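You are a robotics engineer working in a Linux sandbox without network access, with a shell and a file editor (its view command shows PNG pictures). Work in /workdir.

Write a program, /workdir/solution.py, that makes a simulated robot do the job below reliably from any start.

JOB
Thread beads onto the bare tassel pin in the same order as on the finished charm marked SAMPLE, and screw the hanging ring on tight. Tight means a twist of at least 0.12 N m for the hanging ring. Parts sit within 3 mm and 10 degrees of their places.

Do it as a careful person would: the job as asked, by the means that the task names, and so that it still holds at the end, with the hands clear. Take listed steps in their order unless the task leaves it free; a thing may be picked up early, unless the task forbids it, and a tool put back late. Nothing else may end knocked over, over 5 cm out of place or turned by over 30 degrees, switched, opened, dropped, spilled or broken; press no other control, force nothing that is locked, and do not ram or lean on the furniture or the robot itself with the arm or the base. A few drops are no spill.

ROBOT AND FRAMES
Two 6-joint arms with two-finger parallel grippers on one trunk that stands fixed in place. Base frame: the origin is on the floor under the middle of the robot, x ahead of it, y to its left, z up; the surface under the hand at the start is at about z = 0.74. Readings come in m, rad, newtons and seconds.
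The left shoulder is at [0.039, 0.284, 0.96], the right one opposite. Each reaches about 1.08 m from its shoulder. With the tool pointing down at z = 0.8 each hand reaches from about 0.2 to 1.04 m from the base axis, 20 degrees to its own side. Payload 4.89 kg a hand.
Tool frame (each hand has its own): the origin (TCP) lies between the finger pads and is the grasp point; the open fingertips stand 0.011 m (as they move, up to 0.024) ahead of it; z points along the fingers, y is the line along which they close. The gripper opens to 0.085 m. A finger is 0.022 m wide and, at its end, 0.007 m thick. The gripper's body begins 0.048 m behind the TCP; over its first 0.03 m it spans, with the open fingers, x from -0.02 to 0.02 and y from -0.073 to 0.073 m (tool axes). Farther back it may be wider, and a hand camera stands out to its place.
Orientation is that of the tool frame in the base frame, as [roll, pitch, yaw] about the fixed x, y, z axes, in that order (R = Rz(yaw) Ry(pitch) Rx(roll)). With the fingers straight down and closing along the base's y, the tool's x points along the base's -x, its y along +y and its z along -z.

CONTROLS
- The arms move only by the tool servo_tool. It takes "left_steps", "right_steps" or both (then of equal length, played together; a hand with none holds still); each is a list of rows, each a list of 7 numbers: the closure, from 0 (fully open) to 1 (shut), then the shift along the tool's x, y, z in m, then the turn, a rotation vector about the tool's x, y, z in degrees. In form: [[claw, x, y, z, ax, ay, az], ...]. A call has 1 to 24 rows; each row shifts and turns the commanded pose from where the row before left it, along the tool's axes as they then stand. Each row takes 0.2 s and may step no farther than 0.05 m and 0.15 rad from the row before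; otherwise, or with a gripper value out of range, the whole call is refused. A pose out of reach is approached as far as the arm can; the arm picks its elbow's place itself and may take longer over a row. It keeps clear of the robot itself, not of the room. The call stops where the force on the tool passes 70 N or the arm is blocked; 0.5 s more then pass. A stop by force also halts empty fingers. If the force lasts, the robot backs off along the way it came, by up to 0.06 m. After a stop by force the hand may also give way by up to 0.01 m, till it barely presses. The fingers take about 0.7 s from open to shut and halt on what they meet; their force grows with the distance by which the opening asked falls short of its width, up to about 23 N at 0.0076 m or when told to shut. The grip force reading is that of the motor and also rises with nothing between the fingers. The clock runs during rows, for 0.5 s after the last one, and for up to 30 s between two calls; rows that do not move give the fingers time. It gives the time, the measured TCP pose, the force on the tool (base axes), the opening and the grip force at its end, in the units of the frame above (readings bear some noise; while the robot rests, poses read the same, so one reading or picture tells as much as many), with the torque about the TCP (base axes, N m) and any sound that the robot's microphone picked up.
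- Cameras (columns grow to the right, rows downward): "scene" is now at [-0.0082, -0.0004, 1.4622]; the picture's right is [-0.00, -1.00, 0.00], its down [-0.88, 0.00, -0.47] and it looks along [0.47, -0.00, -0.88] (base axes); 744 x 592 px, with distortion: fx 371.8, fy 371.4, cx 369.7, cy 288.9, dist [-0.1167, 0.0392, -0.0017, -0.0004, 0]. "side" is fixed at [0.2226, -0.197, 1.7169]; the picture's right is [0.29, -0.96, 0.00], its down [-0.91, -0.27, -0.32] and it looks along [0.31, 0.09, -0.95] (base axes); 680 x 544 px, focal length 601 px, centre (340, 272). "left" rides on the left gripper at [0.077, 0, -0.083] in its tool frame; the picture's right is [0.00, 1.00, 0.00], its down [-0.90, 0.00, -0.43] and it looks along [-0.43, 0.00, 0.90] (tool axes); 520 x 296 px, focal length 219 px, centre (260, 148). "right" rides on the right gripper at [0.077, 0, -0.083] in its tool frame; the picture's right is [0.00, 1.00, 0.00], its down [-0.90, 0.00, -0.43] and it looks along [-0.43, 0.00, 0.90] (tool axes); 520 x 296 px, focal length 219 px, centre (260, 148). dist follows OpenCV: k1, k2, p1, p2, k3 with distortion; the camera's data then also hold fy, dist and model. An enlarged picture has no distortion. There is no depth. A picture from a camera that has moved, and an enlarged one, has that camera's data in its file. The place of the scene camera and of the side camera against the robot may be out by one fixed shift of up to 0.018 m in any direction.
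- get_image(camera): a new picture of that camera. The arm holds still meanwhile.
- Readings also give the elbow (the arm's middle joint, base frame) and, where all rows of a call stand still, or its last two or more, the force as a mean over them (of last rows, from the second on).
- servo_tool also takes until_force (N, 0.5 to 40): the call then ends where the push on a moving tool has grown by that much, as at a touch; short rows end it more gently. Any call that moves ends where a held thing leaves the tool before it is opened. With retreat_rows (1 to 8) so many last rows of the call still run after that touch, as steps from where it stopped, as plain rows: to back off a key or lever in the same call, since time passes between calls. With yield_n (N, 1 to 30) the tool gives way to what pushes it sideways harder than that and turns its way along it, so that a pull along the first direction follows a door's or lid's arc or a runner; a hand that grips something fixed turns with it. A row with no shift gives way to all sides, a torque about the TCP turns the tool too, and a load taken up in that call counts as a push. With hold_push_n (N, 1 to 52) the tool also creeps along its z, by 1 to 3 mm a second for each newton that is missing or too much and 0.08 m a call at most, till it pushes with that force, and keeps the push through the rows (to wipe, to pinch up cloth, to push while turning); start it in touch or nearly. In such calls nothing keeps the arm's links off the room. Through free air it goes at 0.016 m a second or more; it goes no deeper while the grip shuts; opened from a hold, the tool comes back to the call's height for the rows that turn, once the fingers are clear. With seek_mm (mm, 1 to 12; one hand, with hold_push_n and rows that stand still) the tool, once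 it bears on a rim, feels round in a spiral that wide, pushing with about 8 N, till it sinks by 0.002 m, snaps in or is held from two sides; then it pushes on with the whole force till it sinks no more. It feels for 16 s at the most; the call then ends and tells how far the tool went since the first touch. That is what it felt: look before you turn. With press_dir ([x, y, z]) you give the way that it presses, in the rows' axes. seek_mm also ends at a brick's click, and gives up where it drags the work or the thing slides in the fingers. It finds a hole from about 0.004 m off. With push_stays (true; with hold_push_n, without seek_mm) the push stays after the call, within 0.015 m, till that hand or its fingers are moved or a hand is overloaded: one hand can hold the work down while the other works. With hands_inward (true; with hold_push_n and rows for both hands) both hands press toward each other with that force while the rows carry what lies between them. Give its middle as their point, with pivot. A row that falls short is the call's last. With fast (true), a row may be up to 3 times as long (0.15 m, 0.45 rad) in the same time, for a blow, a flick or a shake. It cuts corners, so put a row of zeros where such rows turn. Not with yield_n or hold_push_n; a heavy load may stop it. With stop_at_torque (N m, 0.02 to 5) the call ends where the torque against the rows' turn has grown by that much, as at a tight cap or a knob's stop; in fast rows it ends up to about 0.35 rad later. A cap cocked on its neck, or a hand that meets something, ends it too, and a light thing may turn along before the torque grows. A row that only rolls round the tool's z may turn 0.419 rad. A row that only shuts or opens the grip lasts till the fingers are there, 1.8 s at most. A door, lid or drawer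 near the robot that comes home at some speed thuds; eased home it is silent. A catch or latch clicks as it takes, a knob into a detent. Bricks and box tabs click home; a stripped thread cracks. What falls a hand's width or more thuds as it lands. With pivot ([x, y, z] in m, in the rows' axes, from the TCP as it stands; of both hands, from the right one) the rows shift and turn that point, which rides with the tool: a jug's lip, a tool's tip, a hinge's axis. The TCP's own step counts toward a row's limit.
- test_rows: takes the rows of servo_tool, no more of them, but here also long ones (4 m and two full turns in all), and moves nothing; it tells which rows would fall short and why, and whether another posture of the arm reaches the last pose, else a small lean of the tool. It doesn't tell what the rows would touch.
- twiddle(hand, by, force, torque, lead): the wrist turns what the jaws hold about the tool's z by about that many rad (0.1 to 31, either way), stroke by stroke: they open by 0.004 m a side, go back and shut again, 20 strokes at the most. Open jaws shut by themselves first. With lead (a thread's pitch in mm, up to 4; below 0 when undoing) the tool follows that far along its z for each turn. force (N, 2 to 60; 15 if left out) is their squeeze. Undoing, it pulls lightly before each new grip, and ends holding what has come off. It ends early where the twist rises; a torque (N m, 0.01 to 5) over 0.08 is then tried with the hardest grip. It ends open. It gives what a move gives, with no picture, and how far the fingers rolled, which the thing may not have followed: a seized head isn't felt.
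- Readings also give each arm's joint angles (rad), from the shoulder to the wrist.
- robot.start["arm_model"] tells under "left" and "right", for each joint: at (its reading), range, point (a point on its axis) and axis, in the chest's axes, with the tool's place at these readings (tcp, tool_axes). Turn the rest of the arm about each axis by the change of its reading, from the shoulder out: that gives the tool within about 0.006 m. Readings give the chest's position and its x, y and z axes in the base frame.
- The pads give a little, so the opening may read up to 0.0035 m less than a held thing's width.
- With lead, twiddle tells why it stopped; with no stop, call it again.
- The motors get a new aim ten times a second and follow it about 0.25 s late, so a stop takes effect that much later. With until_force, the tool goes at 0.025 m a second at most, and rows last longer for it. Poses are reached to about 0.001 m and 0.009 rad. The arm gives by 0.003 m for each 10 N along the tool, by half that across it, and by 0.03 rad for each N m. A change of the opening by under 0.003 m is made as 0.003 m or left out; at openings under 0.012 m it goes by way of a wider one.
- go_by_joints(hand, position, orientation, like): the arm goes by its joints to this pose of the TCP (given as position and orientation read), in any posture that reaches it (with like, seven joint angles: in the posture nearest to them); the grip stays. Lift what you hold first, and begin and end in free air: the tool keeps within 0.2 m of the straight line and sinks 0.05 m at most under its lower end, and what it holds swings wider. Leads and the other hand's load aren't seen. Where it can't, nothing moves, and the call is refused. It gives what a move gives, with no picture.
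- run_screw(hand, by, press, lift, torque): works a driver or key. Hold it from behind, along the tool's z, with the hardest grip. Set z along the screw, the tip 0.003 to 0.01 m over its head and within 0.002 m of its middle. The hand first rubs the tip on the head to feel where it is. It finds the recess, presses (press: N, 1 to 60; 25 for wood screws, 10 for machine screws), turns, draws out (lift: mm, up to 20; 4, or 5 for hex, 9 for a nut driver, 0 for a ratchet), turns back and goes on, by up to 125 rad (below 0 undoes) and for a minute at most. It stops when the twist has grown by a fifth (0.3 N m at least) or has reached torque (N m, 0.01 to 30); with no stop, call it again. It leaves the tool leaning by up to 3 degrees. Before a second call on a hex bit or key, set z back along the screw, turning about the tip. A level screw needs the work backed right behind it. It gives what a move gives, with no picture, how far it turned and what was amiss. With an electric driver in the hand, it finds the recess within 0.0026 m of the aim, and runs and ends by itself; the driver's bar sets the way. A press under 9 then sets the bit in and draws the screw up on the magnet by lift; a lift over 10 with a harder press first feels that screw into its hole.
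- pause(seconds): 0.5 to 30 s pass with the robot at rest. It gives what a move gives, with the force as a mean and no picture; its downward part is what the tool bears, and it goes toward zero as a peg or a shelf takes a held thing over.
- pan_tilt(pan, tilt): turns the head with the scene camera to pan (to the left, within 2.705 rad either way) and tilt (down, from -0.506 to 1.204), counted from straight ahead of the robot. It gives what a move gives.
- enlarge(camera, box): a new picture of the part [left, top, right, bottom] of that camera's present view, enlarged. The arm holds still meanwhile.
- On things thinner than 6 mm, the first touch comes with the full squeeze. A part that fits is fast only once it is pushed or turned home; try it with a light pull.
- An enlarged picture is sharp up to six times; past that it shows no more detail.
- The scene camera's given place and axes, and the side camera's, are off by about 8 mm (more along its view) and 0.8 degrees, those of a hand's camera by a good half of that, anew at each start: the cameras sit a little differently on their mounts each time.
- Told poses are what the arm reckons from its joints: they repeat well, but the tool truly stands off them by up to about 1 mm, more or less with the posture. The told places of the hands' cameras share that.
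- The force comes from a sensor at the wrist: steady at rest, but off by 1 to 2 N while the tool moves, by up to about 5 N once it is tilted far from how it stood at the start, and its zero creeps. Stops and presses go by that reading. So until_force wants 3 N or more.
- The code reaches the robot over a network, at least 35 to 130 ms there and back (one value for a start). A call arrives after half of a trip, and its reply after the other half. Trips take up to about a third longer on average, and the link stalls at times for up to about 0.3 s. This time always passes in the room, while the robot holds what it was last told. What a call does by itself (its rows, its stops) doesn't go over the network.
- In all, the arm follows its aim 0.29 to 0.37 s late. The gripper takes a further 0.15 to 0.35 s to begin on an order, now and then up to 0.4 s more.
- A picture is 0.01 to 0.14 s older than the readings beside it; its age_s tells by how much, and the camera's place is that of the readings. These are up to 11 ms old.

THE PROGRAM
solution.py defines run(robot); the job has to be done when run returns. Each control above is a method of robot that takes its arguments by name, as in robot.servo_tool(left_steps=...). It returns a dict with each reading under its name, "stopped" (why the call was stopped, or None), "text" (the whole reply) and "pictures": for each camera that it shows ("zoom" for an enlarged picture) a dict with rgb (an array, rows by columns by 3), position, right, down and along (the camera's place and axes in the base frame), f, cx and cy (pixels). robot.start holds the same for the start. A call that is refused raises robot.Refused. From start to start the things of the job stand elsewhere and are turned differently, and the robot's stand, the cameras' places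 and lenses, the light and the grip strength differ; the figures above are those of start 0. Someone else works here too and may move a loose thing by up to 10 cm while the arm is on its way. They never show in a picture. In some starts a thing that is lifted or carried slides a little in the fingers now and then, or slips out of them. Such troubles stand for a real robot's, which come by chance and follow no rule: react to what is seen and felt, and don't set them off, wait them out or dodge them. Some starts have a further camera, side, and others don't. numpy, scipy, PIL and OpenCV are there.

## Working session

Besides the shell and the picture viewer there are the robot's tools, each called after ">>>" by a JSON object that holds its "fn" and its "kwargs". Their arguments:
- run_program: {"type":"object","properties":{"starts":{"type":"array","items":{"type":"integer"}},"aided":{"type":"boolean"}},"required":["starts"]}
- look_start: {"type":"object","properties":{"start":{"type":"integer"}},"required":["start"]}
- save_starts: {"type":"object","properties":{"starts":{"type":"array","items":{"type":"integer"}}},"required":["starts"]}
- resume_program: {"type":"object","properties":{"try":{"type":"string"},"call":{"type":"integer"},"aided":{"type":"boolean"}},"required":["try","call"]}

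Start 0 reads:
time_s: 0.0
left_position: [0.6357, 0.1967, 1.0924]
left_orientation: [3.141, -0.001, -3.142]
left_contact_force: [0.0, 0.0, 0.0]
left_torque: [0.0, 0.0, 0.0]
left_finger_gap: 0.0852
left_finger_force: 0.2
left_joint angles: [0.152, 0.269, 0.0, 1.391, 1.658, 1.571, 0.15]
left_elbow: [0.17, 0.396, 1.3698]
right_position: [0.5548, -0.3261, 1.089]
right_orientation: [3.141, 0.0, -3.14]
right_contact_force: [0.0, 0.0, 0.0]
right_torque: [0.0, 0.0, 0.0]
right_finger_gap: 0.0852
right_finger_force: 0.1
right_joint angles: [-0.082, -0.007, 0.0, 1.716, 1.709, 1.571, -0.082]
right_elbow: [0.058, -0.413, 1.3851]
chest position: [-0.0, 0.0001, 0.96]
chest axes: [[1.0, 0.0004, 0.0], [-0.0004, 1.0, 0.0], [0.0, 0.0, 1.0]]
head pan, tilt: [-0.005, 1.08]
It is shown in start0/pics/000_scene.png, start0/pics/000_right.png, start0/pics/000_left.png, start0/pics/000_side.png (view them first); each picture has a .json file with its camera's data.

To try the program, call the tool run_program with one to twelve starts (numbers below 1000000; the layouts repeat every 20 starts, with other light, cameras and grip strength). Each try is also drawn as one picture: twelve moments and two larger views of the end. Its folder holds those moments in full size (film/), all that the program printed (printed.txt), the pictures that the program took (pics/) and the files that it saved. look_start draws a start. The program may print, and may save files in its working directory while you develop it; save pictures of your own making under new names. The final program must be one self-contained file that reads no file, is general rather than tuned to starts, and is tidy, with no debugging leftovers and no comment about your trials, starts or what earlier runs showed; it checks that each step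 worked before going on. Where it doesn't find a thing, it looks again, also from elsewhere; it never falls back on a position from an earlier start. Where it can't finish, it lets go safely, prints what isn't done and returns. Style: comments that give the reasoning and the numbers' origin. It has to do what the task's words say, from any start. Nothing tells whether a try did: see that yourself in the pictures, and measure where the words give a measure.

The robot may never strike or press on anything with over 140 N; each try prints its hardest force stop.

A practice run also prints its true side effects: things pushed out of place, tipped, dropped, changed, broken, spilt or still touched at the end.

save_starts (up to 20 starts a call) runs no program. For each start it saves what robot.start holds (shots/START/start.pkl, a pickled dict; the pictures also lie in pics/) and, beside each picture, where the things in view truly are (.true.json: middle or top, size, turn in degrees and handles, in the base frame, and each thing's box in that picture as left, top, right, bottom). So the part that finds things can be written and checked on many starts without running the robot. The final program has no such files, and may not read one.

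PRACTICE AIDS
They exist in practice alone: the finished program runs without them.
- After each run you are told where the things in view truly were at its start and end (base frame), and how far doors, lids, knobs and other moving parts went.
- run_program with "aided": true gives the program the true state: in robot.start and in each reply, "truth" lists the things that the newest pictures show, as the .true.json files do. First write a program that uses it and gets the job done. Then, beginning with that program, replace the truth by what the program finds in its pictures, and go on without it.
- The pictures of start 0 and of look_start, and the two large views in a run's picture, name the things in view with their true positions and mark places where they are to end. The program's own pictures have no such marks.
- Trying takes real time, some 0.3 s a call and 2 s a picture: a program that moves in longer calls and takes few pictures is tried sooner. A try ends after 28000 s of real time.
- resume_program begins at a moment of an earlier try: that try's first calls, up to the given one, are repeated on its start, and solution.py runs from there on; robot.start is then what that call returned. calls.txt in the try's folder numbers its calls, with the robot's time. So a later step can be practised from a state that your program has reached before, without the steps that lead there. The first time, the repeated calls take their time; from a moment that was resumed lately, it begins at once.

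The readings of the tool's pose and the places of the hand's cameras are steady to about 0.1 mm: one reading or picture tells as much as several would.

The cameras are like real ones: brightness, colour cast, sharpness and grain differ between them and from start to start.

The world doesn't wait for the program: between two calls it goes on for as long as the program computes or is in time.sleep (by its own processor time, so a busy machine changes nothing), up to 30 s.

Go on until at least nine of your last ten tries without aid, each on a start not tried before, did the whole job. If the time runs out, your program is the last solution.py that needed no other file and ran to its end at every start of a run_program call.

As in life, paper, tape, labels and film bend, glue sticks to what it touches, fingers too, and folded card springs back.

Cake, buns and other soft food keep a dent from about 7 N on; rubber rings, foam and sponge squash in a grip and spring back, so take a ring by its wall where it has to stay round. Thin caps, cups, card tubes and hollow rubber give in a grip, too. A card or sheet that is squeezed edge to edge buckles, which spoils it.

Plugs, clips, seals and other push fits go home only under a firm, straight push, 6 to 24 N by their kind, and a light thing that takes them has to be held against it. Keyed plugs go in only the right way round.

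```bash
cd /workdir; ls -laR . | head -50; for f in start0/pics/*.json; do echo $f; cat $f; echo; done; nproc; free -g; python3 -c "import numpy, scipy, cv2, PIL, sys; print(sys.version, numpy.__version__, scipy.__version__, cv2.__version__, PIL.__version__)"
```

```text
.:
total 16
drwxr-xr-x  4 agent agent 4096 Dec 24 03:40 .
drwxr-xr-x 22 root  root  4096 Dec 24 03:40 ..
drwxr-xr-x  2 agent agent 4096 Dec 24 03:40 pics
drwxr-xr-x  3 agent agent 4096 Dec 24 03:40 start0

./pics:
total 8
drwxr-xr-x 2 agent agent 4096 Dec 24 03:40 .
drwxr-xr-x 4 agent agent 4096 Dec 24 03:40 ..

./start0:
total 12
drwxr-xr-x 3 agent agent 4096 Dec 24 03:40 .
drwxr-xr-x 4 agent agent 4096 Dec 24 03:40 ..
drwxr-xr-x 2 agent agent 4096 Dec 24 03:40 pics

./start0/pics:
total 1544
drwxr-xr-x 2 agent agent   4096 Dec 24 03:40 .
drwxr-xr-x 3 agent agent   4096 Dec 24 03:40 ..
-rw-r--r-- 1 agent agent    193 Jan  1  1970 000_left.json
-rw-r--r-- 1 agent agent 212844 Jan  1  1970 000_left.png
-rw-r--r-- 1 agent agent    198 Jan  1  1970 000_right.json
-rw-r--r-- 1 agent agent 187260 Jan  1  1970 000_right.png
-rw-r--r-- 1 agent agent    278 Jan  1  1970 000_scene.json
-rw-r--r-- 1 agent agent 609151 Jan  1  1970 000_scene.png
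-rw-r--r-- 1 agent agent    197 Jan  1  1970 000_side.json
-rw-r--r-- 1 agent agent 541026 Jan  1  1970 000_side.png
start0/pics/000_left.json
{"position": [0.5587, 0.1965, 1.1759], "right": [0.0007, 1.0, -0.0005], "down": [0.9028, -0.0004, 0.43], "along": [0.43, -0.0008, -0.9028], "f": 219.2, "cx": 260.0, "cy": 148.0, "age_s": 0.089}
start0/pics/000_right.json
{"position": [0.4775, -0.3265, 1.1723], "right": [-0.0007, 1.0, -0.0008], "down": [0.9025, 0.0009, 0.4307], "along": [0.4307, -0.0004, -0.9025], "f": 219.2, "cx": 260.0, "cy": 148.0, "age_s": 0.083}
start0/pics/000_scene.json
{"position": [-0.0082, -0.0004, 1.4622], "right": [-0.0048, -1.0, 0.0], "down": [-0.8824, 0.0042, -0.4704], "along": [0.4704, -0.0023, -0.8824], "f": 371.8, "cx": 369.7, "cy": 288.9, "fy": 371.4, "dist": [-0.1167, 0.0392, -0.0017, -0.0004, 0], "model": "radial", "age_s": 0.072}
start0/pics/000_side.json
{"position": [0.2226, -0.197, 1.7169], "right": [0.2872, -0.9579, 0.0], "down": [-0.9074, -0.2721, -0.3203], "along": [0.3068, 0.092, -0.9473], "f": 601.0, "cx": 340.0, "cy": 272.0, "age_s": 0.068}
2
               total        used        free      shared  buff/cache   available
Mem:               3           0           3           0           0           3
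Swap:              0           0           0
3.13.15 (main, Aug  5 2026, 12:25:43) [GCC 15.3.0] 2.3.5 1.16.1 4.12.0 12.3.0
```

View /workdir/start0/pics/000_scene.png

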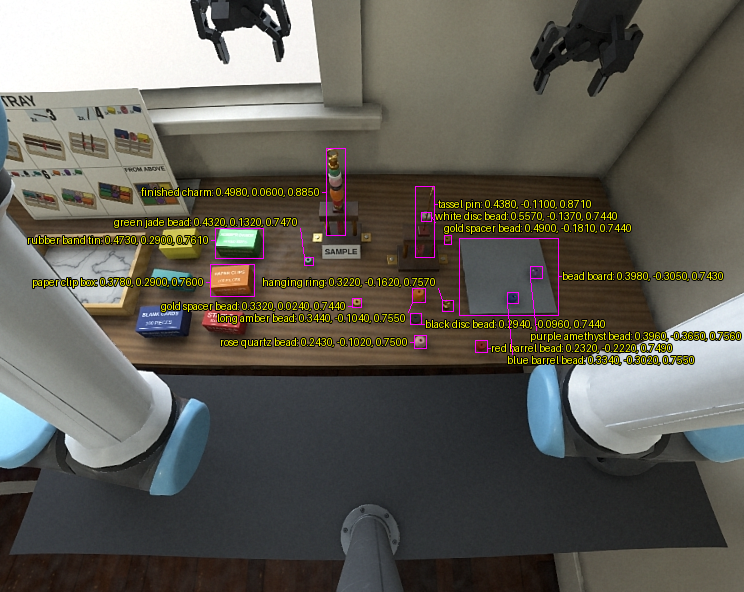

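View /workdir/start0/pics/000_right.png

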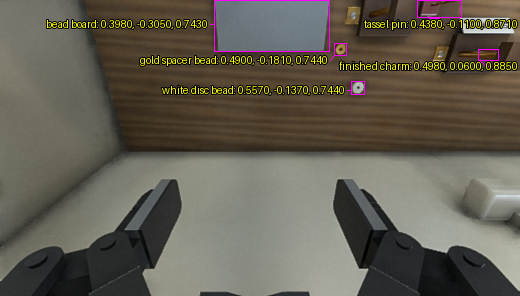

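View /workdir/start0/pics/000_left.png

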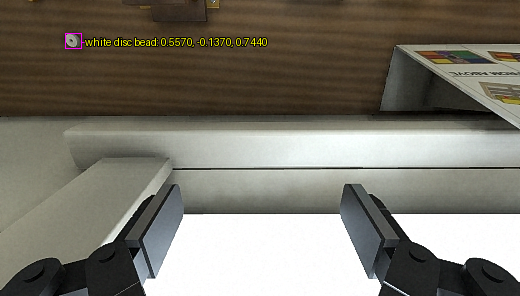

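View /workdir/start0/pics/000_side.png

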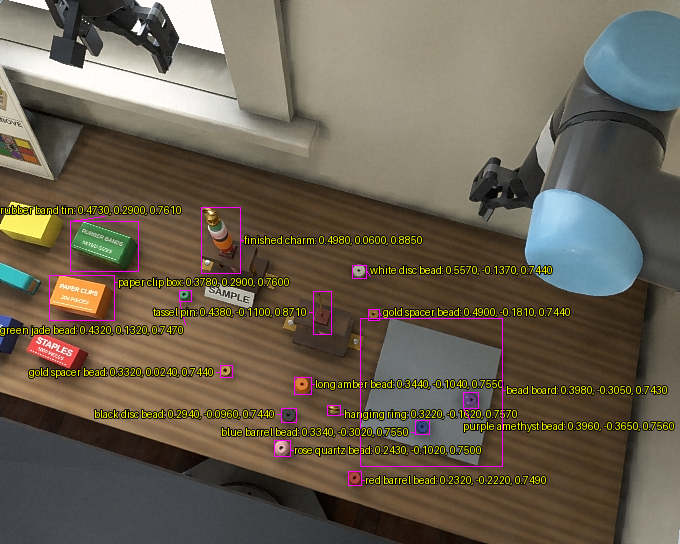

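>>> {"fn": "save_starts", "kwargs": {"starts": [0,1,2,3,4,5,6,7,8,9,10,11,12,13,14,15,16,17,18,19]}}

```text
shots/0: start.pkl, pics/000_scene.true.json, pics/000_right.true.json, pics/000_left.true.json, pics/000_side.true.json
shots/1: start.pkl, pics/000_scene.true.json, pics/000_right.true.json, pics/000_left.true.json, pics/000_side.true.json
shots/2: start.pkl, pics/000_scene.true.json, pics/000_right.true.json, pics/000_left.true.json, pics/000_side.true.json
shots/3: start.pkl, pics/000_scene.true.json, pics/000_right.true.json, pics/000_left.true.json, pics/000_side.true.json
shots/4: start.pkl, pics/000_scene.true.json, pics/000_right.true.json, pics/000_left.true.json, pics/000_side.true.json
shots/5: start.pkl, pics/000_scene.true.json, pics/000_right.true.json, pics/000_left.true.json, pics/000_side.true.json
shots/6: start.pkl, pics/000_scene.true.json, pics/000_right.true.json, pics/000_left.true.json, pics/000_side.true.json
shots/7: start.pkl, pics/000_scene.true.json, pics/000_right.true.json, pics/000_left.true.json, pics/000_side.true.json
shots/8: start.pkl, pics/000_scene.true.json, pics/000_right.true.json, pics/000_left.true.json, pics/000_side.true.json
shots/9: start.pkl, pics/000_scene.true.json, pics/000_right.true.json, pics/000_left.true.json, pics/000_side.true.json
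shots/10: start.pkl, pics/000_scene.true.json, pics/000_right.true.json, pics/000_left.true.json, pics/000_side.true.json
shots/11: start.pkl, pics/000_scene.true.json, pics/000_right.true.json, pics/000_left.true.json, pics/000_side.true.json
shots/12: start.pkl, pics/000_scene.true.json, pics/000_right.true.json, pics/000_left.true.json, pics/000_side.true.json
shots/13: start.pkl, pics/000_scene.true.json, pics/000_right.true.json, pics/000_left.true.json, pics/000_side.true.json
shots/14: start.pkl, pics/000_scene.true.json, pics/000_right.true.json, pics/000_left.true.json, pics/000_side.true.json
shots/15: start.pkl, pics/000_scene.true.json, pics/000_right.true.json, pics/000_left.true.json, pics/000_side.true.json
shots/16: start.pkl, pics/000_scene.true.json, pics/000_right.true.json, pics/000_left.true.json, pics/000_side.true.json
shots/17: start.pkl, pics/000_scene.true.json, pics/000_right.true.json, pics/000_left.true.json, pics/000_side.true.json
shots/18: start.pkl, pics/000_scene.true.json, pics/000_right.true.json, pics/000_left.true.json, pics/000_side.true.json
shots/19: start.pkl, pics/000_scene.true.json, pics/000_right.true.json, pics/000_left.true.json, pics/000_side.true.json
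```

```bash
cd /workdir; ls shots/0 shots/0/pics; python3 -c "
import json
d=json.load(open('shots/0/pics/000_scene.true.json'))
print(type(d))
for x in (d if isinstance(d,list) else d.items()): print(x)
"
python3 -c "
import pickle
d=pickle.load(open('shots/0/start.pkl','rb'))
for k,v in d.items():
    if k=='pictures':
        for c,p in v.items(): print(c,{kk:(vv if kk!='rgb' else vv.shape) for kk,vv in p.items()})
    else: print(k,':',v)
"
```

```text
shots/0:
pics
start.pkl

shots/0/pics:
000_left.json
000_left.png
000_left.true.json
000_right.json
000_right.png
000_right.true.json
000_scene.json
000_scene.png
000_scene.true.json
000_side.json
000_side.png
000_side.true.json
<class 'dict'>
('time_s', 0.0)
('things', [{'name': 'gold spacer bead', 'centre': [0.332, 0.024, 0.744], 'size': [0.019, 0.019, 0.009], 'yaw': 106.0, 'tilt': 0, 'foot_top_z': [0.74, 0.749], 'box': [352, 298, 361, 307]}, {'name': 'red barrel bead', 'centre': [0.232, -0.222, 0.749], 'size': [0.021, 0.021, 0.018], 'yaw': 159.0, 'tilt': 0, 'foot_top_z': [0.74, 0.758], 'box': [475, 340, 487, 352]}, {'name': 'long amber bead', 'centre': [0.344, -0.104, 0.755], 'size': [0.027, 0.027, 0.03], 'yaw': -123.0, 'tilt': 0, 'foot_top_z': [0.74, 0.77], 'box': [412, 288, 425, 302]}, {'name': 'black disc bead', 'centre': [0.294, -0.096, 0.744], 'size': [0.023, 0.023, 0.009], 'yaw': 155.0, 'tilt': 0, 'foot_top_z': [0.74, 0.749], 'box': [410, 313, 421, 324]}, {'name': 'rose quartz bead', 'centre': [0.243, -0.102, 0.75], 'size': [0.024, 0.024, 0.02], 'yaw': -45.0, 'tilt': 0, 'foot_top_z': [0.74, 0.76], 'box': [414, 335, 426, 348]}, {'name': 'white disc bead', 'centre': [0.557, -0.137, 0.744], 'size': [0.023, 0.023, 0.009], 'yaw': -44.0, 'tilt': 0, 'foot_top_z': [0.74, 0.749], 'box': [421, 212, 431, 221]}, {'name':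 'green jade bead', 'centre': [0.432, 0.132, 0.747], 'size': [0.019, 0.019, 0.014], 'yaw': -100.0, 'tilt': 0, 'foot_top_z': [0.74, 0.754], 'box': [304, 257, 313, 265]}, {'name': 'gold spacer bead', 'centre': [0.49, -0.181, 0.744], 'size': [0.019, 0.019, 0.009], 'yaw': -105.0, 'tilt': 0, 'foot_top_z': [0.74, 0.749], 'box': [444, 235, 451, 244]}, {'name': 'hanging ring', 'centre': [0.322, -0.162, 0.757], 'size': [0.02, 0.015, 0.035], 'yaw': 96.0, 'tilt': 0, 'foot_top_z': [0.74, 0.775], 'box': [442, 300, 453, 311]}, {'name': 'finished charm', 'centre': [0.498, 0.06, 0.885], 'size': [0.027, 0.027, 0.242], 'yaw': -90.0, 'tilt': 0, 'foot_top_z': [0.764, 1.006], 'box': [326, 148, 345, 235]}, {'name': 'tassel pin', 'centre': [0.438, -0.11, 0.871], 'size': [0.022, 0.022, 0.213], 'yaw': -90.0, 'tilt': 0, 'foot_top_z': [0.764, 0.977], 'box': [415, 186, 434, 257]}, {'name': 'purple amethyst bead', 'centre': [0.396, -0.365, 0.756], 'size': [0.024, 0.024, 0.02], 'yaw': 90.0, 'tilt': 0, 'foot_top_z': [0.746, 0.766], 'box': [530, 266, 542, 278]}, {'name': 'bead board', 'centre': [0.398, -0.305, 0.743], 'size': [0.19, 0.19, 0.006], 'yaw': -90.0, 'tilt': 0, 'foot_top_z': [0.74, 0.746], 'box': [459, 238, 558, 315]}, {'name': 'rubber band tin', 'centre': [0.473, 0.29, 0.761], 'size': [0.092, 0.052, 0.042], 'yaw': -93.0, 'tilt': 0, 'foot_top_z': [0.74, 0.782], 'box': [215, 228, 263, 258]}, {'name': 'blue barrel bead', 'centre': [0.334, -0.302, 0.755], 'size': [0.021, 0.021, 0.018], 'yaw': 90.0, 'tilt': 0, 'foot_top_z': [0.746, 0.764], 'box': [507, 292, 518, 303]}, {'name': 'paper clip box', 'centre': [0.378, 0.29, 0.76], 'size': [0.08, 0.05, 0.04], 'yaw': -86.0, 'tilt': 0, 'foot_top_z': [0.74, 0.78], 'box': [210, 264, 254, 296]}])
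stopped : None
text : time_s: 0.0
left_position: [0.6357, 0.1967, 1.0924]
left_orientation: [3.141, -0.001, -3.142]
left_contact_force: [0.0, 0.0, 0.0]
left_torque: [0.0, 0.0, 0.0]
left_finger_gap: 0.0852
left_finger_force: 0.2
left_joint angles: [0.152, 0.269, 0.0, 1.391, 1.658, 1.571, 0.15]
left_elbow: [0.17, 0.396, 1.3698]
right_position: [0.5548, -0.3261, 1.089]
right_orientation: [3.141, 0.0, -3.14]
right_contact_force: [0.0, 0.0, 0.0]
right_torque: [0.0, 0.0, 0.0]
right_finger_gap: 0.0852
right_finger_force: 0.1
right_joint angles: [-0.082, -0.007, 0.0, 1.716, 1.709, 1.571, -0.082]
right_elbow: [0.058, -0.413, 1.3851]
chest position: [-0.0, 0.0001, 0.96]
chest axes: [[1.0, 0.0004, 0.0], [-0.0004, 1.0, 0.0], [0.0, 0.0, 1.0]]
head pan, tilt: [-0.005, 1.08]
time_s : 0.0
left_position : [0.6357, 0.1967, 1.0924]
left_orientation : [3.141, -0.001, -3.142]
left_contact_force : [0.0, 0.0, 0.0]
left_torque : [0.0, 0.0, 0.0]
left_finger_gap : 0.0852
left_finger_force : 0.2
left_joint angles : [0.152, 0.269, 0.0, 1.391, 1.658, 1.571, 0.15]
left_elbow : [0.17, 0.396, 1.3698]
right_position : [0.5548, -0.3261, 1.089]
right_orientation : [3.141, 0.0, -3.14]
right_contact_force : [0.0, 0.0, 0.0]
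right_torque : [0.0, 0.0, 0.0]
right_finger_gap : 0.0852
right_finger_force : 0.1
right_joint angles : [-0.082, -0.007, 0.0, 1.716, 1.709, 1.571, -0.082]
right_elbow : [0.058, -0.413, 1.3851]
chest position : [-0.0, 0.0001, 0.96]
chest axes : [[1.0, 0.0004, 0.0], [-0.0004, 1.0, 0.0], [0.0, 0.0, 1.0]]
head pan, tilt : [-0.005, 1.08]
scene {'position': array([-8.2000e-03, -4.0000e-04,  1.4622e+00]), 'right': array([-0.0048, -1.    ,  0.    ]), 'down': array([-0.8824,  0.0042, -0.4704]), 'along': array([ 0.4704, -0.0023, -0.8824]), 'f': 371.8, 'cx': 369.7, 'cy': 288.9, 'fy': 371.4, 'dist': array([-0.1167,  0.0392, -0.0017, -0.0004,  0.    ]), 'model': 'radial', 'age_s': 0.072, 'rgb': (592, 744, 3)}
right {'position': array([ 0.4775, -0.3265,  1.1723]), 'right': array([-7.e-04,  1.e+00, -8.e-04]), 'down': array([9.025e-01, 9.000e-04, 4.307e-01]), 'along': array([ 4.307e-01, -4.000e-04, -9.025e-01]), 'f': 219.2, 'cx': 260.0, 'cy': 148.0, 'age_s': 0.083, 'rgb': (296, 520, 3)}
left {'position': array([0.5587, 0.1965, 1.1759]), 'right': array([ 7.e-04,  1.e+00, -5.e-04]), 'down': array([ 9.028e-01, -4.000e-04,  4.300e-01]), 'along': array([ 4.300e-01, -8.000e-04, -9.028e-01]), 'f': 219.2, 'cx': 260.0, 'cy': 148.0, 'age_s': 0.089, 'rgb': (296, 520, 3)}
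side {'position': array([ 0.2226, -0.197 ,  1.7169]), 'right': array([ 0.2872, -0.9579,  0.    ]), 'down': array([-0.9074, -0.2721, -0.3203]), 'along': array([ 0.3068,  0.092 , -0.9473]), 'f': 601.0, 'cx': 340.0, 'cy': 272.0, 'age_s': 0.068, 'rgb': (544, 680, 3)}
arm_model : {'left': {'at': [0.15149, 0.26861, 0.0, 1.3912, 1.65894, 1.57062, 0.1508], 'range': [[-2.96706, 2.96706], [-1.65806, 1.95477], [0.0, 0.0], [0.03491, 2.86234], [-1.15192, 4.76475], [-2.96706, 2.96706], [-3.05433, 3.05433]], 'point': [[0.06, 0.42, 0.0], [0.0392, 0.2836, 0.0], [0.0392, 0.2836, 0.0], [0.1704, 0.3961, 0.4098], [0.5564, 0.3371, 0.3749], [0.5373, 0.2116, 0.3749], [0.636, 0.1965, 0.2748]], 'axis': [[0.0, 0.0, -1.0], [0.1509, 0.9885, 0.0], [0.0, 0.0, 0.0], [0.1509, 0.9885, 0.0], [-0.1509, -0.9885, 0.0], [0.9885, -0.1509, -0.001], [0.001, 0.0001, 1.0]], 'slides': [False, False, False, False, False, False, False], 'tcp': [0.6359, 0.1965, 0.1328], 'tool_axes': [[-1.0, 0.0007, 0.001], [0.0007, 1.0, -0.0001], [-0.001, -0.0001, -1.0]]}, 'right': {'at': [-0.08186, -0.00646, 0.0, 1.71548, 1.70885, 1.57149, -0.08238], 'range': [[-2.96706, 2.96706], [-1.65806, 1.95477], [0.0, 0.0], [0.03491, 2.86234], [-1.15192, 4.76475], [-2.96706, 2.96706], [-3.05433, 3.05433]], 'point': [[0.06, -0.42, 0.0], [0.0713, -0.2825, 0.0], [0.0713, -0.2825, 0.0], [0.0578, -0.4128, 0.425], [0.4448, -0.4445, 0.3709], [0.4552, -0.318, 0.3709], [0.5548, -0.3262, 0.2709]], 'axis': [[0.0, 0.0, 1.0], [0.0818, 0.9967, 0.0], [0.0, 0.0, 0.0], [0.0818, 0.9967, 0.0], [-0.0818, -0.9967, 0.0], [-0.9967, 0.0818, 0.0003], [-0.0004, -0.0006, -1.0]], 'slides': [False, False, False, False, False, False, False], 'tcp': [0.5548, -0.3263, 0.1289], 'tool_axes': [[-1.0, -0.0006, 0.0004], [-0.0006, 1.0, -0.0006], [-0.0004, -0.0006, -1.0]]}}
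```

```bash
cd /workdir; python3 -c "
import json,glob
for s in range(20):
    seen={}
    for c in ['scene','side','left','right']:
        try: d=json.load(open(f'shots/{s}/pics/000_{c}.true.json'))
        except: continue
        for t in d['things']:
            seen[(t['name'],tuple(t['centre']))]=t
    print('---',s)
    for k,t in sorted(seen.items()):
        ex={a:b for a,b in t.items() if a not in('name','centre','size','yaw','tilt','foot_top_z','box')}
        print('  ',t['name'],t['centre'],t['size'],t['yaw'],t['tilt'],t['foot_top_z'],ex or '')
" | head -200
```

```text
--- 0
   bead board [0.398, -0.305, 0.743] [0.19, 0.19, 0.006] -90.0 0 [0.74, 0.746] 
   black disc bead [0.294, -0.096, 0.744] [0.023, 0.023, 0.009] 155.0 0 [0.74, 0.749] 
   blue barrel bead [0.334, -0.302, 0.755] [0.021, 0.021, 0.018] 90.0 0 [0.746, 0.764] 
   finished charm [0.498, 0.06, 0.885] [0.027, 0.027, 0.242] -90.0 0 [0.764, 1.006] 
   gold spacer bead [0.332, 0.024, 0.744] [0.019, 0.019, 0.009] 106.0 0 [0.74, 0.749] 
   gold spacer bead [0.49, -0.181, 0.744] [0.019, 0.019, 0.009] -105.0 0 [0.74, 0.749] 
   green jade bead [0.432, 0.132, 0.747] [0.019, 0.019, 0.014] -100.0 0 [0.74, 0.754] 
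   hanging ring [0.322, -0.162, 0.757] [0.02, 0.015, 0.035] 96.0 0 [0.74, 0.775] 
   long amber bead [0.344, -0.104, 0.755] [0.027, 0.027, 0.03] -123.0 0 [0.74, 0.77] 
   paper clip box [0.378, 0.29, 0.76] [0.08, 0.05, 0.04] -86.0 0 [0.74, 0.78] 
   purple amethyst bead [0.396, -0.365, 0.756] [0.024, 0.024, 0.02] 90.0 0 [0.746, 0.766] 
   red barrel bead [0.232, -0.222, 0.749] [0.021, 0.021, 0.018] 159.0 0 [0.74, 0.758] 
   rose quartz bead [0.243, -0.102, 0.75] [0.024, 0.024, 0.02] -45.0 0 [0.74, 0.76] 
   rubber band tin [0.473, 0.29, 0.761] [0.092, 0.052, 0.042] -93.0 0 [0.74, 0.782] 
   tassel pin [0.438, -0.11, 0.871] [0.022, 0.022, 0.213] -90.0 0 [0.764, 0.977] 
   white disc bead [0.557, -0.137, 0.744] [0.023, 0.023, 0.009] -44.0 0 [0.74, 0.749] 
--- 1
   bead board [0.648, -0.255, 0.743] [0.19, 0.19, 0.006] -90.0 0 [0.74, 0.746] 
   black disc bead [0.601, -0.098, 0.744] [0.023, 0.023, 0.009] -92.0 0 [0.74, 0.749] 
   blue barrel bead [0.584, -0.252, 0.755] [0.021, 0.021, 0.018] 90.0 0 [0.746, 0.764] 
   finished charm [0.748, 0.11, 0.885] [0.027, 0.027, 0.242] -90.0 0 [0.764, 1.006] 
   gold spacer bead [0.488, -0.288, 0.744] [0.019, 0.019, 0.009] -83.0 0 [0.74, 0.749] 
   gold spacer bead [0.56, -0.084, 0.744] [0.019, 0.019, 0.009] 160.0 0 [0.74, 0.749] 
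   green jade bead [0.648, 0.049, 0.747] [0.019, 0.019, 0.014] -152.0 0 [0.74, 0.754] 
   hanging ring [0.688, -0.396, 0.757] [0.02, 0.015, 0.035] -29.0 0 [0.74, 0.775] 
   long amber bead [0.592, -0.397, 0.755] [0.027, 0.027, 0.03] 22.0 0 [0.74, 0.77] 
   purple amethyst bead [0.646, -0.315, 0.756] [0.024, 0.024, 0.02] 90.0 0 [0.746, 0.766] 
   red barrel bead [0.503, -0.236, 0.749] [0.021, 0.021, 0.018] 68.0 0 [0.74, 0.758] 
   rose quartz bead [0.748, 0.002, 0.75] [0.024, 0.024, 0.02] 92.0 0 [0.74, 0.76] 
   tassel pin [0.688, -0.06, 0.871] [0.022, 0.022, 0.213] -90.0 0 [0.764, 0.977] 
   white disc bead [0.759, -0.061, 0.744] [0.023, 0.023, 0.009] -18.0 0 [0.74, 0.749] 
--- 2
   black disc bead [0.485, -0.369, 0.744] [0.023, 0.023, 0.009] -38.0 0 [0.74, 0.749] 
   blue barrel bead [0.566, -0.226, 0.755] [0.021, 0.021, 0.018] 87.0 0 [0.746, 0.764] 
   finished charm [0.698, 0.11, 0.885] [0.027, 0.027, 0.242] -90.0 0 [0.764, 1.006] 
   gold spacer bead [0.547, -0.02, 0.744] [0.019, 0.019, 0.009] -1.0 0 [0.74, 0.749] 
   gold spacer bead [0.625, 0.035, 0.744] [0.019, 0.019, 0.009] -53.0 0 [0.74, 0.749] 
   green jade bead [0.453, 0.104, 0.747] [0.019, 0.019, 0.014] -121.0 0 [0.74, 0.754] 
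   hanging ring [0.472, -0.087, 0.757] [0.02, 0.015, 0.035] 2.0 0 [0.74, 0.775] 
   long amber bead [0.766, -0.349, 0.755] [0.027, 0.027, 0.03] -77.0 0 [0.74, 0.77] 
   paper clip box [0.578, 0.34, 0.76] [0.08, 0.05, 0.04] -86.0 0 [0.74, 0.78] 
   purple amethyst bead [0.625, -0.292, 0.756] [0.024, 0.024, 0.02] 87.0 0 [0.746, 0.766] 
   red barrel bead [0.436, -0.201, 0.749] [0.021, 0.021, 0.018] -178.0 0 [0.74, 0.758] 
   rose quartz bead [0.592, -0.144, 0.756] [0.024, 0.024, 0.02] 175.0 0 [0.746, 0.766] 
   rubber band tin [0.673, 0.34, 0.761] [0.092, 0.052, 0.042] -93.0 0 [0.74, 0.782] 
   staple box [0.483, 0.34, 0.759] [0.078, 0.034, 0.038] -95.0 0 [0.74, 0.778] 
   tassel pin [0.638, -0.06, 0.871] [0.022, 0.022, 0.213] -90.0 0 [0.764, 0.977] 
   white disc bead [0.707, -0.426, 0.744] [0.023, 0.023, 0.009] 124.0 0 [0.74, 0.749] 
--- 3
   black disc bead [1.034, 0.236, 0.75] [0.023, 0.023, 0.009] 146.0 0 [0.746, 0.755] 
   blank card box [0.327, 0.568, 0.76] [0.094, 0.054, 0.04] -42.0 0 [0.74, 0.78] 
   finished charm [0.734, 0.465, 0.885] [0.027, 0.027, 0.242] -45.0 0 [0.764, 1.006] 
   gold spacer bead [0.654, 0.274, 0.744] [0.019, 0.019, 0.009] 55.0 0 [0.74, 0.749] 
   gold spacer bead [0.966, -0.012, 0.744] [0.019, 0.019, 0.009] -39.0 0 [0.74, 0.749] 
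   green jade bead [0.717, 0.31, 0.747] [0.019, 0.019, 0.014] 119.0 0 [0.74, 0.754] 
   hanging ring [0.871, 0.085, 0.757] [0.02, 0.015, 0.035] -14.0 0 [0.74, 0.775] 
   long amber bead [0.723, 0.246, 0.755] [0.027, 0.027, 0.03] -135.0 0 [0.74, 0.77] 
   mini stapler [0.395, 0.635, 0.763] [0.086, 0.027, 0.047] -51.0 0 [0.74, 0.787] 
   paper clip box [0.486, 0.543, 0.76] [0.08, 0.05, 0.04] -41.0 0 [0.74, 0.78] 
   red barrel bead [0.813, 0.05, 0.749] [0.021, 0.021, 0.018] -55.0 0 [0.74, 0.758] 
   rose quartz bead [0.766, 0.146, 0.75] [0.024, 0.024, 0.02] 53.0 0 [0.74, 0.76] 
   rubber band tin [0.554, 0.61, 0.761] [0.092, 0.052, 0.042] -48.0 0 [0.74, 0.782] 
   staple box [0.419, 0.476, 0.759] [0.078, 0.034, 0.038] -50.0 0 [0.74, 0.778] 
   tassel pin [0.812, 0.303, 0.871] [0.022, 0.022, 0.213] -45.0 0 [0.764, 0.977] 
   white disc bead [0.664, 0.356, 0.744] [0.023, 0.023, 0.009] -162.0 0 [0.74, 0.749] 
--- 4
   bead board [0.598, -0.256, 0.743] [0.19, 0.19, 0.006] -88.0 0 [0.74, 0.746] 
   black disc bead [0.698, -0.16, 0.748] [0.023, 0.023, 0.009] 92.0 19 [0.739, 0.756] 
   blue barrel bead [0.534, -0.256, 0.755] [0.021, 0.021, 0.018] 92.0 0 [0.746, 0.764] 
   finished charm [0.748, 0.11, 0.885] [0.027, 0.027, 0.242] -90.0 0 [0.764, 1.006] 
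   gold spacer bead [0.64, -0.245, 0.75] [0.019, 0.019, 0.009] 11.0 0 [0.746, 0.755] 
   gold spacer bead [0.742, -0.04, 0.744] [0.019, 0.019, 0.009] -9.0 0 [0.74, 0.749] 
   green jade bead [0.487, -0.008, 0.747] [0.019, 0.019, 0.014] -179.0 0 [0.74, 0.754] 
   hanging ring [0.538, 0.112, 0.757] [0.02, 0.015, 0.035] 65.0 0 [0.74, 0.775] 
   long amber bead [0.625, 0.024, 0.755] [0.027, 0.027, 0.03] -156.0 0 [0.74, 0.77] 
   paper clip box [0.628, 0.34, 0.76] [0.08, 0.05, 0.04] -86.0 0 [0.74, 0.78] 
   purple amethyst bead [0.598, -0.317, 0.756] [0.024, 0.024, 0.02] 92.0 0 [0.746, 0.766] 
   red barrel bead [0.525, -0.399, 0.749] [0.021, 0.021, 0.018] -15.0 0 [0.74, 0.758] 
   rose quartz bead [0.765, -0.162, 0.75] [0.024, 0.024, 0.02] -173.0 0 [0.74, 0.76] 
   staple box [0.533, 0.34, 0.759] [0.078, 0.034, 0.038] -95.0 0 [0.74, 0.778] 
   tassel pin [0.688, -0.06, 0.871] [0.022, 0.022, 0.213] -90.0 0 [0.764, 0.977] 
   white disc bead [0.497, -0.274, 0.748] [0.023, 0.023, 0.009] -87.0 23 [0.739, 0.757] 
--- 5
   black disc bead [0.503, -0.252, 0.75] [0.023, 0.023, 0.009] -115.0 0 [0.746, 0.755] 
   blue barrel bead [0.464, -0.27, 0.755] [0.021, 0.021, 0.018] 94.0 0 [0.746, 0.764] 
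   finished charm [0.648, 0.11, 0.885] [0.027, 0.027, 0.242] -90.0 0 [0.764, 1.006] 
   gold spacer bead [0.515, -0.056, 0.744] [0.019, 0.019, 0.009] -137.0 0 [0.74, 0.749] 
   gold spacer bead [0.521, 0.053, 0.744] [0.019, 0.019, 0.009] -41.0 0 [0.74, 0.749] 
   green jade bead [0.558, 0.155, 0.747] [0.019, 0.019, 0.014] -130.0 0 [0.74, 0.754] 
   hanging ring [0.552, -0.228, 0.763] [0.02, 0.015, 0.035] -51.0 0 [0.746, 0.781] 
   long amber bead [0.661, -0.02, 0.755] [0.027, 0.027, 0.03] -19.0 0 [0.74, 0.77] 
   paper clip box [0.528, 0.34, 0.76] [0.08, 0.05, 0.04] -86.0 0 [0.74, 0.78] 
   purple amethyst bead [0.53, -0.329, 0.756] [0.024, 0.024, 0.02] 94.0 0 [0.746, 0.766] 
   red barrel bead [0.699, -0.245, 0.749] [0.021, 0.021, 0.018] -111.0 0 [0.74, 0.758] 
   rose quartz bead [0.598, -0.248, 0.756] [0.024, 0.024, 0.02] 35.0 0 [0.746, 0.766] 
   rubber band tin [0.623, 0.34, 0.761] [0.092, 0.052, 0.042] -93.0 0 [0.74, 0.782] 
   staple box [0.433, 0.34, 0.759] [0.078, 0.034, 0.038] -95.0 0 [0.74, 0.778] 
   tassel pin [0.588, -0.06, 0.871] [0.022, 0.022, 0.213] -90.0 0 [0.764, 0.977] 
   white disc bead [0.416, -0.072, 0.744] [0.023, 0.023, 0.009] -111.0 0 [0.74, 0.749] 
--- 6
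   bead board [0.448, -0.255, 0.743] [0.19, 0.19, 0.006] -90.0 0 [0.74, 0.746] 
   black disc bead [0.585, -0.302, 0.744] [0.023, 0.023, 0.009] -118.0 0 [0.74, 0.749] 
   blue barrel bead [0.384, -0.252, 0.755] [0.021, 0.021, 0.018] 90.0 0 [0.746, 0.764] 
   finished charm [0.548, 0.11, 0.885] [0.027, 0.027, 0.242] -90.0 0 [0.764, 1.006] 
   gold spacer bead [0.299, -0.209, 0.744] [0.019, 0.019, 0.009] -152.0 0 [0.74, 0.749] 
   gold spacer bead [0.394, 0.008, 0.744] [0.019, 0.019, 0.009] 82.0 0 [0.74, 0.749] 
   green jade bead [0.648, -0.091, 0.747] [0.019, 0.019, 0.014] -80.0 0 [0.74, 0.754] 
   hanging ring [0.412, -0.386, 0.757] [0.02, 0.015, 0.035] 172.0 0 [0.74, 0.775] 
   long amber bead [0.527, -0.425, 0.755] [0.027, 0.027, 0.03] 88.0 0 [0.74, 0.77] 
   purple amethyst bead [0.446, -0.315, 0.756] [0.024, 0.024, 0.02] 90.0 0 [0.746, 0.766] 
   red barrel bead [0.621, -0.038, 0.749] [0.021, 0.021, 0.018] 161.0 0 [0.74, 0.758] 
   rose quartz bead [0.302, -0.104, 0.75] [0.024, 0.024, 0.02] -165.0 0 [0.74, 0.76] 
   tassel pin [0.488, -0.06, 0.871] [0.022, 0.022, 0.213] -90.0 0 [0.764, 0.977] 
   white disc bead [0.412, -0.066, 0.744] [0.023, 0.023, 0.009] 166.0 0 [0.74, 0.749] 
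--- 7
   bead board [0.613, -0.254, 0.743] [0.19, 0.19, 0.006] -92.0 0 [0.74, 0.746] 
   black disc bead [0.652, 0.05, 0.744] [0.023, 0.023, 0.009] -10.0 0 [0.74, 0.749] 
   blue barrel bead [0.549, -0.25, 0.755] [0.021, 0.021, 0.018] 88.0 0 [0.746, 0.764] 
   finished charm [0.748, 0.11, 0.885] [0.027, 0.027, 0.242] -90.0 0 [0.764, 1.006] 
   gold spacer bead [0.538, 0.008, 0.744] [0.019, 0.019, 0.009] -145.0 0 [0.74, 0.749] 
   gold spacer bead [0.619, 0.001, 0.744] [0.019, 0.019, 0.009] -43.0 0 [0.74, 0.749] 
   green jade bead [0.556, 0.114, 0.747] [0.019, 0.019, 0.014] 135.0 0 [0.74, 0.754] 
   hanging ring [0.609, -0.093, 0.757] [0.02, 0.015, 0.035] 149.0 0 [0.74, 0.775] 
   long amber bead [0.806, -0.174, 0.755] [0.027, 0.027, 0.03] 20.0 0 [0.74, 0.77] 
   paper clip box [0.628, 0.34, 0.76] [0.08, 0.05, 0.04] -86.0 0 [0.74, 0.78] 
   purple amethyst bead [0.609, -0.315, 0.756] [0.024, 0.024, 0.02] 88.0 0 [0.746, 0.766] 
   red barrel bead [0.678, -0.145, 0.75] [0.021, 0.021, 0.018] -174.0 85 [0.735, 0.764] 
   rose quartz bead [0.629, -0.245, 0.756] [0.024, 0.024, 0.02] -123.0 0 [0.746, 0.766] 
   staple box [0.533, 0.34, 0.759] [0.078, 0.034, 0.038] -95.0 0 [0.74, 0.778] 
   tassel pin [0.688, -0.06, 0.871] [0.022, 0.022, 0.213] -90.0 0 [0.764, 0.977] 
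   white disc bead [0.601, -0.174, 0.75] [0.023, 0.023, 0.009] -29.0 0 [0.746, 0.755] 
--- 8
   bead board [0.443, -0.239, 0.743] [0.19, 0.19, 0.006] -91.0 0 [0.74, 0.746] 
   black disc bead [0.524, -0.189, 0.75] [0.023, 0.023, 0.009] -35.0 0 [0.746, 0.755] 
   blue barrel bead [0.379, -0.235, 0.755] [0.021, 0.021, 0.018] 89.0 0 [0.746, 0.764] 
   finished charm [0.548, 0.11, 0.885] [0.027, 0.027, 0.242] -90.0 0 [0.764, 1.006] 
   gold spacer bead [0.573, -0.01, 0.744] [0.019, 0.019, 0.009] 145.0 0 [0.74, 0.749] 
   gold spacer bead [0.597, -0.058, 0.744] [0.019, 0.019, 0.009] -10.0 0 [0.74, 0.749] 
   green jade bead [0.353, 0.103, 0.747] [0.019, 0.019, 0.014] -14.0 0 [0.74, 0.754] 
   hanging ring [0.42, 0.038, 0.757] [0.02, 0.015, 0.035] 13.0 0 [0.74, 0.775] 
   long amber bead [0.456, 0.004, 0.752] [0.027, 0.027, 0.03] -91.0 85 [0.733, 0.771] 
   paper clip box [0.428, 0.34, 0.76] [0.08, 0.05, 0.04] -86.0 0 [0.74, 0.78] 
   purple amethyst bead [0.439, -0.299, 0.756] [0.024, 0.024, 0.02] 89.0 0 [0.746, 0.766] 
   red barrel bead [0.649, -0.17, 0.749] [0.021, 0.021, 0.018] -48.0 0 [0.74, 0.758] 
   rose quartz bead [0.422, -0.391, 0.75] [0.024, 0.024, 0.02] -4.0 0 [0.74, 0.76] 
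   rubber band tin [0.523, 0.34, 0.761] [0.092, 0.052, 0.042] -93.0 0 [0.74, 0.782] 
   tassel pin [0.488, -0.06, 0.871] [0.022, 0.022, 0.213] -90.0 0 [0.764, 0.977] 
   white disc bead [0.575, -0.382, 0.744] [0.023, 0.023, 0.009] -23.0 0 [0.74, 0.749] 
--- 9
   bead board [0.548, -0.255, 0.743] [0.19, 0.19, 0.006] -90.0 0 [0.74, 0.746] 
   black disc bead [0.688, 0.002, 0.744] [0.023, 0.023, 0.009] -2.0 0 [0.74, 0.749] 
   blue barrel bead [0.484, -0.252, 0.755] [0.021, 0.021, 0.018] 90.0 0 [0.746, 0.764] 
   finished charm [0.648, 0.11, 0.885] [0.027, 0.027, 0.242] -90.0 0 [0.764, 1.006] 
   gold spacer bead [0.45, 0.015, 0.744] [0.019, 0.019, 0.009] -100.0 0 [0.74, 0.749] 
   gold spacer bead [0.521, -0.019, 0.744] [0.019, 0.019, 0.009] 17.0 0 [0.74, 0.749] 
   green jade bead [0.393, -0.211, 0.747] [0.019, 0.019, 0.014] 121.0 0 [0.74, 0.754] 
   hanging ring [0.725, -0.322, 0.757] [0.02, 0.015, 0.035] 100.0 0 [0.74, 0.775] 
   long amber bead [0.519, -0.4, 0.755] [0.027, 0.027, 0.03] -173.0 0 [0.74, 0.77] 
   paper clip box [0.528, 0.34, 0.76] [0.08, 0.05, 0.04] -86.0 0 [0.74, 0.78] 
   purple amethyst bead [0.546, -0.315, 0.756] [0.024, 0.024, 0.02] 90.0 0 [0.746, 0.766] 
   red barrel bead [0.704, -0.145, 0.749] [0.021, 0.021, 0.018] 101.0 0 [0.74, 0.758] 
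   rose quartz bead [0.675, -0.088, 0.75] [0.024, 0.024, 0.02] 36.0 0 [0.74, 0.76] 
   rubber band tin [0.623, 0.34, 0.761] [0.092, 0.052, 0.042] -93.0 0 [0.74, 0.782] 
   tassel pin [0.588, -0.06, 0.871] [0.022, 0.022, 0.213] -90.0 0 [0.764, 0.977] 
   white disc bead [0.551, 0.056, 0.744] [0.023, 0.023, 0.009] -87.0 0 [0.74, 0.749] 
--- 10
   bead board [0.559, -0.263, 0.743] [0.19, 0.19, 0.006] -90.0 0 [0.74, 0.746] 
   black disc bead [0.447, 0.064, 0.744] [0.023, 0.023, 0.009] 61.0 0 [0.74, 0.749] 
   blue barrel bead [0.495, -0.26, 0.755] [0.021, 0.021, 0.018] 90.0 0 [0.746, 0.764] 
   finished charm [0.648, 0.11, 0.885] [0.027, 0.027, 0.242] -90.0 0 [0.764, 1.006] 
   gold spacer bead [0.509, -0.424, 0.744] [0.019, 0.019, 0.009] -58.0 0 [0.74, 0.749] 
   gold spacer bead [0.696, -0.099, 0.744] [0.019, 0.019, 0.009] -164.0 0 [0.74, 0.749] 
   green jade bead [0.577, 0.089, 0.747] [0.019, 0.019, 0.014] -42.0 0 [0.74, 0.754] 
   hanging ring [0.666, -0.008, 0.757] [0.02, 0.015, 0.035] 79.0 0 [0.74, 0.775] 
   long amber bead [0.45, -0.108, 0.755] [0.027, 0.027, 0.03] 112.0 0 [0.74, 0.77] 
   paper clip box [0.528, 0.34, 0.76] [0.08, 0.05, 0.04] -86.0 0 [0.74, 0.78] 
   purple amethyst bead [0.557, -0.323, 0.756] [0.024, 0.024, 0.02] 90.0 0 [0.746, 0.766] 
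   red barrel bead [0.674, -0.252, 0.75] [0.021, 0.021, 0.018] 70.0 95 [0.735, 0.764] 
   rose quartz bead [0.74, -0.332, 0.75] [0.024, 0.024, 0.02] 27.0 0 [0.74, 0.76] 
   rubber band tin [0.623, 0.34, 0.761] [0.092, 0.052, 0.042] -93.0 0 [0.74, 0.782] 
   tassel pin [0.588, -0.06, 0.871] [0.022, 0.022, 0.213] -90.0 0 [0.764, 0.977] 
   white disc bead [0.399, -0.208, 0.744] [0.023, 0.023, 0.009] -38.0 0 [0.74, 0.749] 
--- 11
   bead board [0.498, -0.255, 0.743] [0.19, 0.19, 0.006] -90.0 0 [0.74, 0.746] 
   black disc bead [0.646, -0.12, 0.744] [0.023, 0.023, 0.009] -40.0 0 [0.74, 0.749] 
   blue barrel bead [0.434, -0.252, 0.755] [0.021, 0.021, 0.018] 90.0 0 [0.746, 0.764] 
   finished charm [0.598, 0.11, 0.885] [0.027, 0.027, 0.242] -90.0 0 [0.764, 1.006] 
   gold spacer bead [0.406, -0.051, 0.744] [0.019, 0.019, 0.009] -75.0 0 [0.74, 0.749] 
   gold spacer bead [0.43, 0.165, 0.744] [0.019, 0.019, 0.009] 95.0 0 [0.74, 0.749] 
   green jade bead [0.439, 0.002, 0.747] [0.019, 0.019, 0.014] -115.0 0 [0.74, 0.754] 
   hanging ring [0.555, -0.244, 0.763] [0.02, 0.015, 0.035] 158.0 0 [0.746, 0.781] 
   long amber bead [0.507, -0.434, 0.755] [0.027, 0.027, 0.03] 113.0 0 [0.74, 0.77] 
   purple amethyst bead [0.496, -0.315, 0.756] [0.024, 0.024, 0.02] 90.0 0 [0.746, 0.766] 
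   red barrel bead [0.566, -0.178, 0.755] [0.021, 0.021, 0.018] 161.0 0 [0.746, 0.764] 
   rose quartz bead [0.392, -0.443, 0.75] [0.024, 0.024, 0.02] 166.0 0 [0.74, 0.76] 
   tassel pin [0.538, -0.06, 0.871] [0.022, 0.022, 0.213] -90.0 0 [0.764, 0.977] 
   white disc bead [0.627, -0.054, 0.744] [0.023, 0.023, 0.009] -154.0 0 [0.74, 0.749] 
--- 12
   black disc bead [0.952, 0.331, 0.744] [0.023, 0.023, 0.009] -97.0 0 [0.74, 0.749] Traceback (most recent call last):
  File "<string>", line 13, in <module>
    print('  ',t['name'],t['centre'],t['size'],t['yaw'],t['tilt'],t['foot_top_z'],ex or '')
    ~~~~~^^^^^^^^^^^^^^^^^^^^^^^^^^^^^^^^^^^^^^^^^^^^^^^^^^^^^^^^^^^^^^^^^^^^^^^^^^^^^^^^^^
BrokenPipeError: [Errno 32] Broken pipe
```

```bash
cd /workdir; mkdir -p dev; python3 -c "
import cv2,numpy as np,pickle
for g in range(5):
    ims=[]
    for s in range(g*4,g*4+4):
        d=pickle.load(open(f'shots/{s}/start.pkl','rb'))
        im=d['pictures']['scene']['rgb'][:,:,::-1].copy()
        cv2.putText(im,str(s),(10,30),0,1,(0,0,255),2)
        ims.append(im)
        print(s,im.shape,d['pictures'].keys(),d['left_position'],d['right_position'],d['chest position'],d['head pan, tilt'])
    cv2.imwrite(f'dev/scenes{g}.png',np.vstack([np.hstack(ims[:2]),np.hstack(ims[2:])]))
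"
```

```text
0 (592, 744, 3) dict_keys(['scene', 'right', 'left', 'side']) [0.6357, 0.1967, 1.0924] [0.5548, -0.3261, 1.089] [-0.0, 0.0001, 0.96] [-0.005, 1.08]
1 (592, 744, 3) dict_keys(['scene', 'right', 'left', 'side']) [0.473, 0.0351, 1.1362] [0.4859, -0.3798, 1.0589] [0.0, -0.0, 0.96] [-0.159, 0.843]
2 (592, 744, 3) dict_keys(['scene', 'right', 'left', 'side']) [0.5294, 0.181, 1.0694] [0.5764, -0.2819, 1.1362] [-0.0001, 0.0, 0.96] [-0.34, 0.923]Traceback (most recent call last):
  File "<string>", line 10, in <module>
    print(s,im.shape,d['pictures'].keys(),d['left_position'],d['right_position'],d['chest position'],d['head pan, tilt'])
                                                                                                     ~^^^^^^^^^^^^^^^^^^
KeyError: 'head pan, tilt'
```

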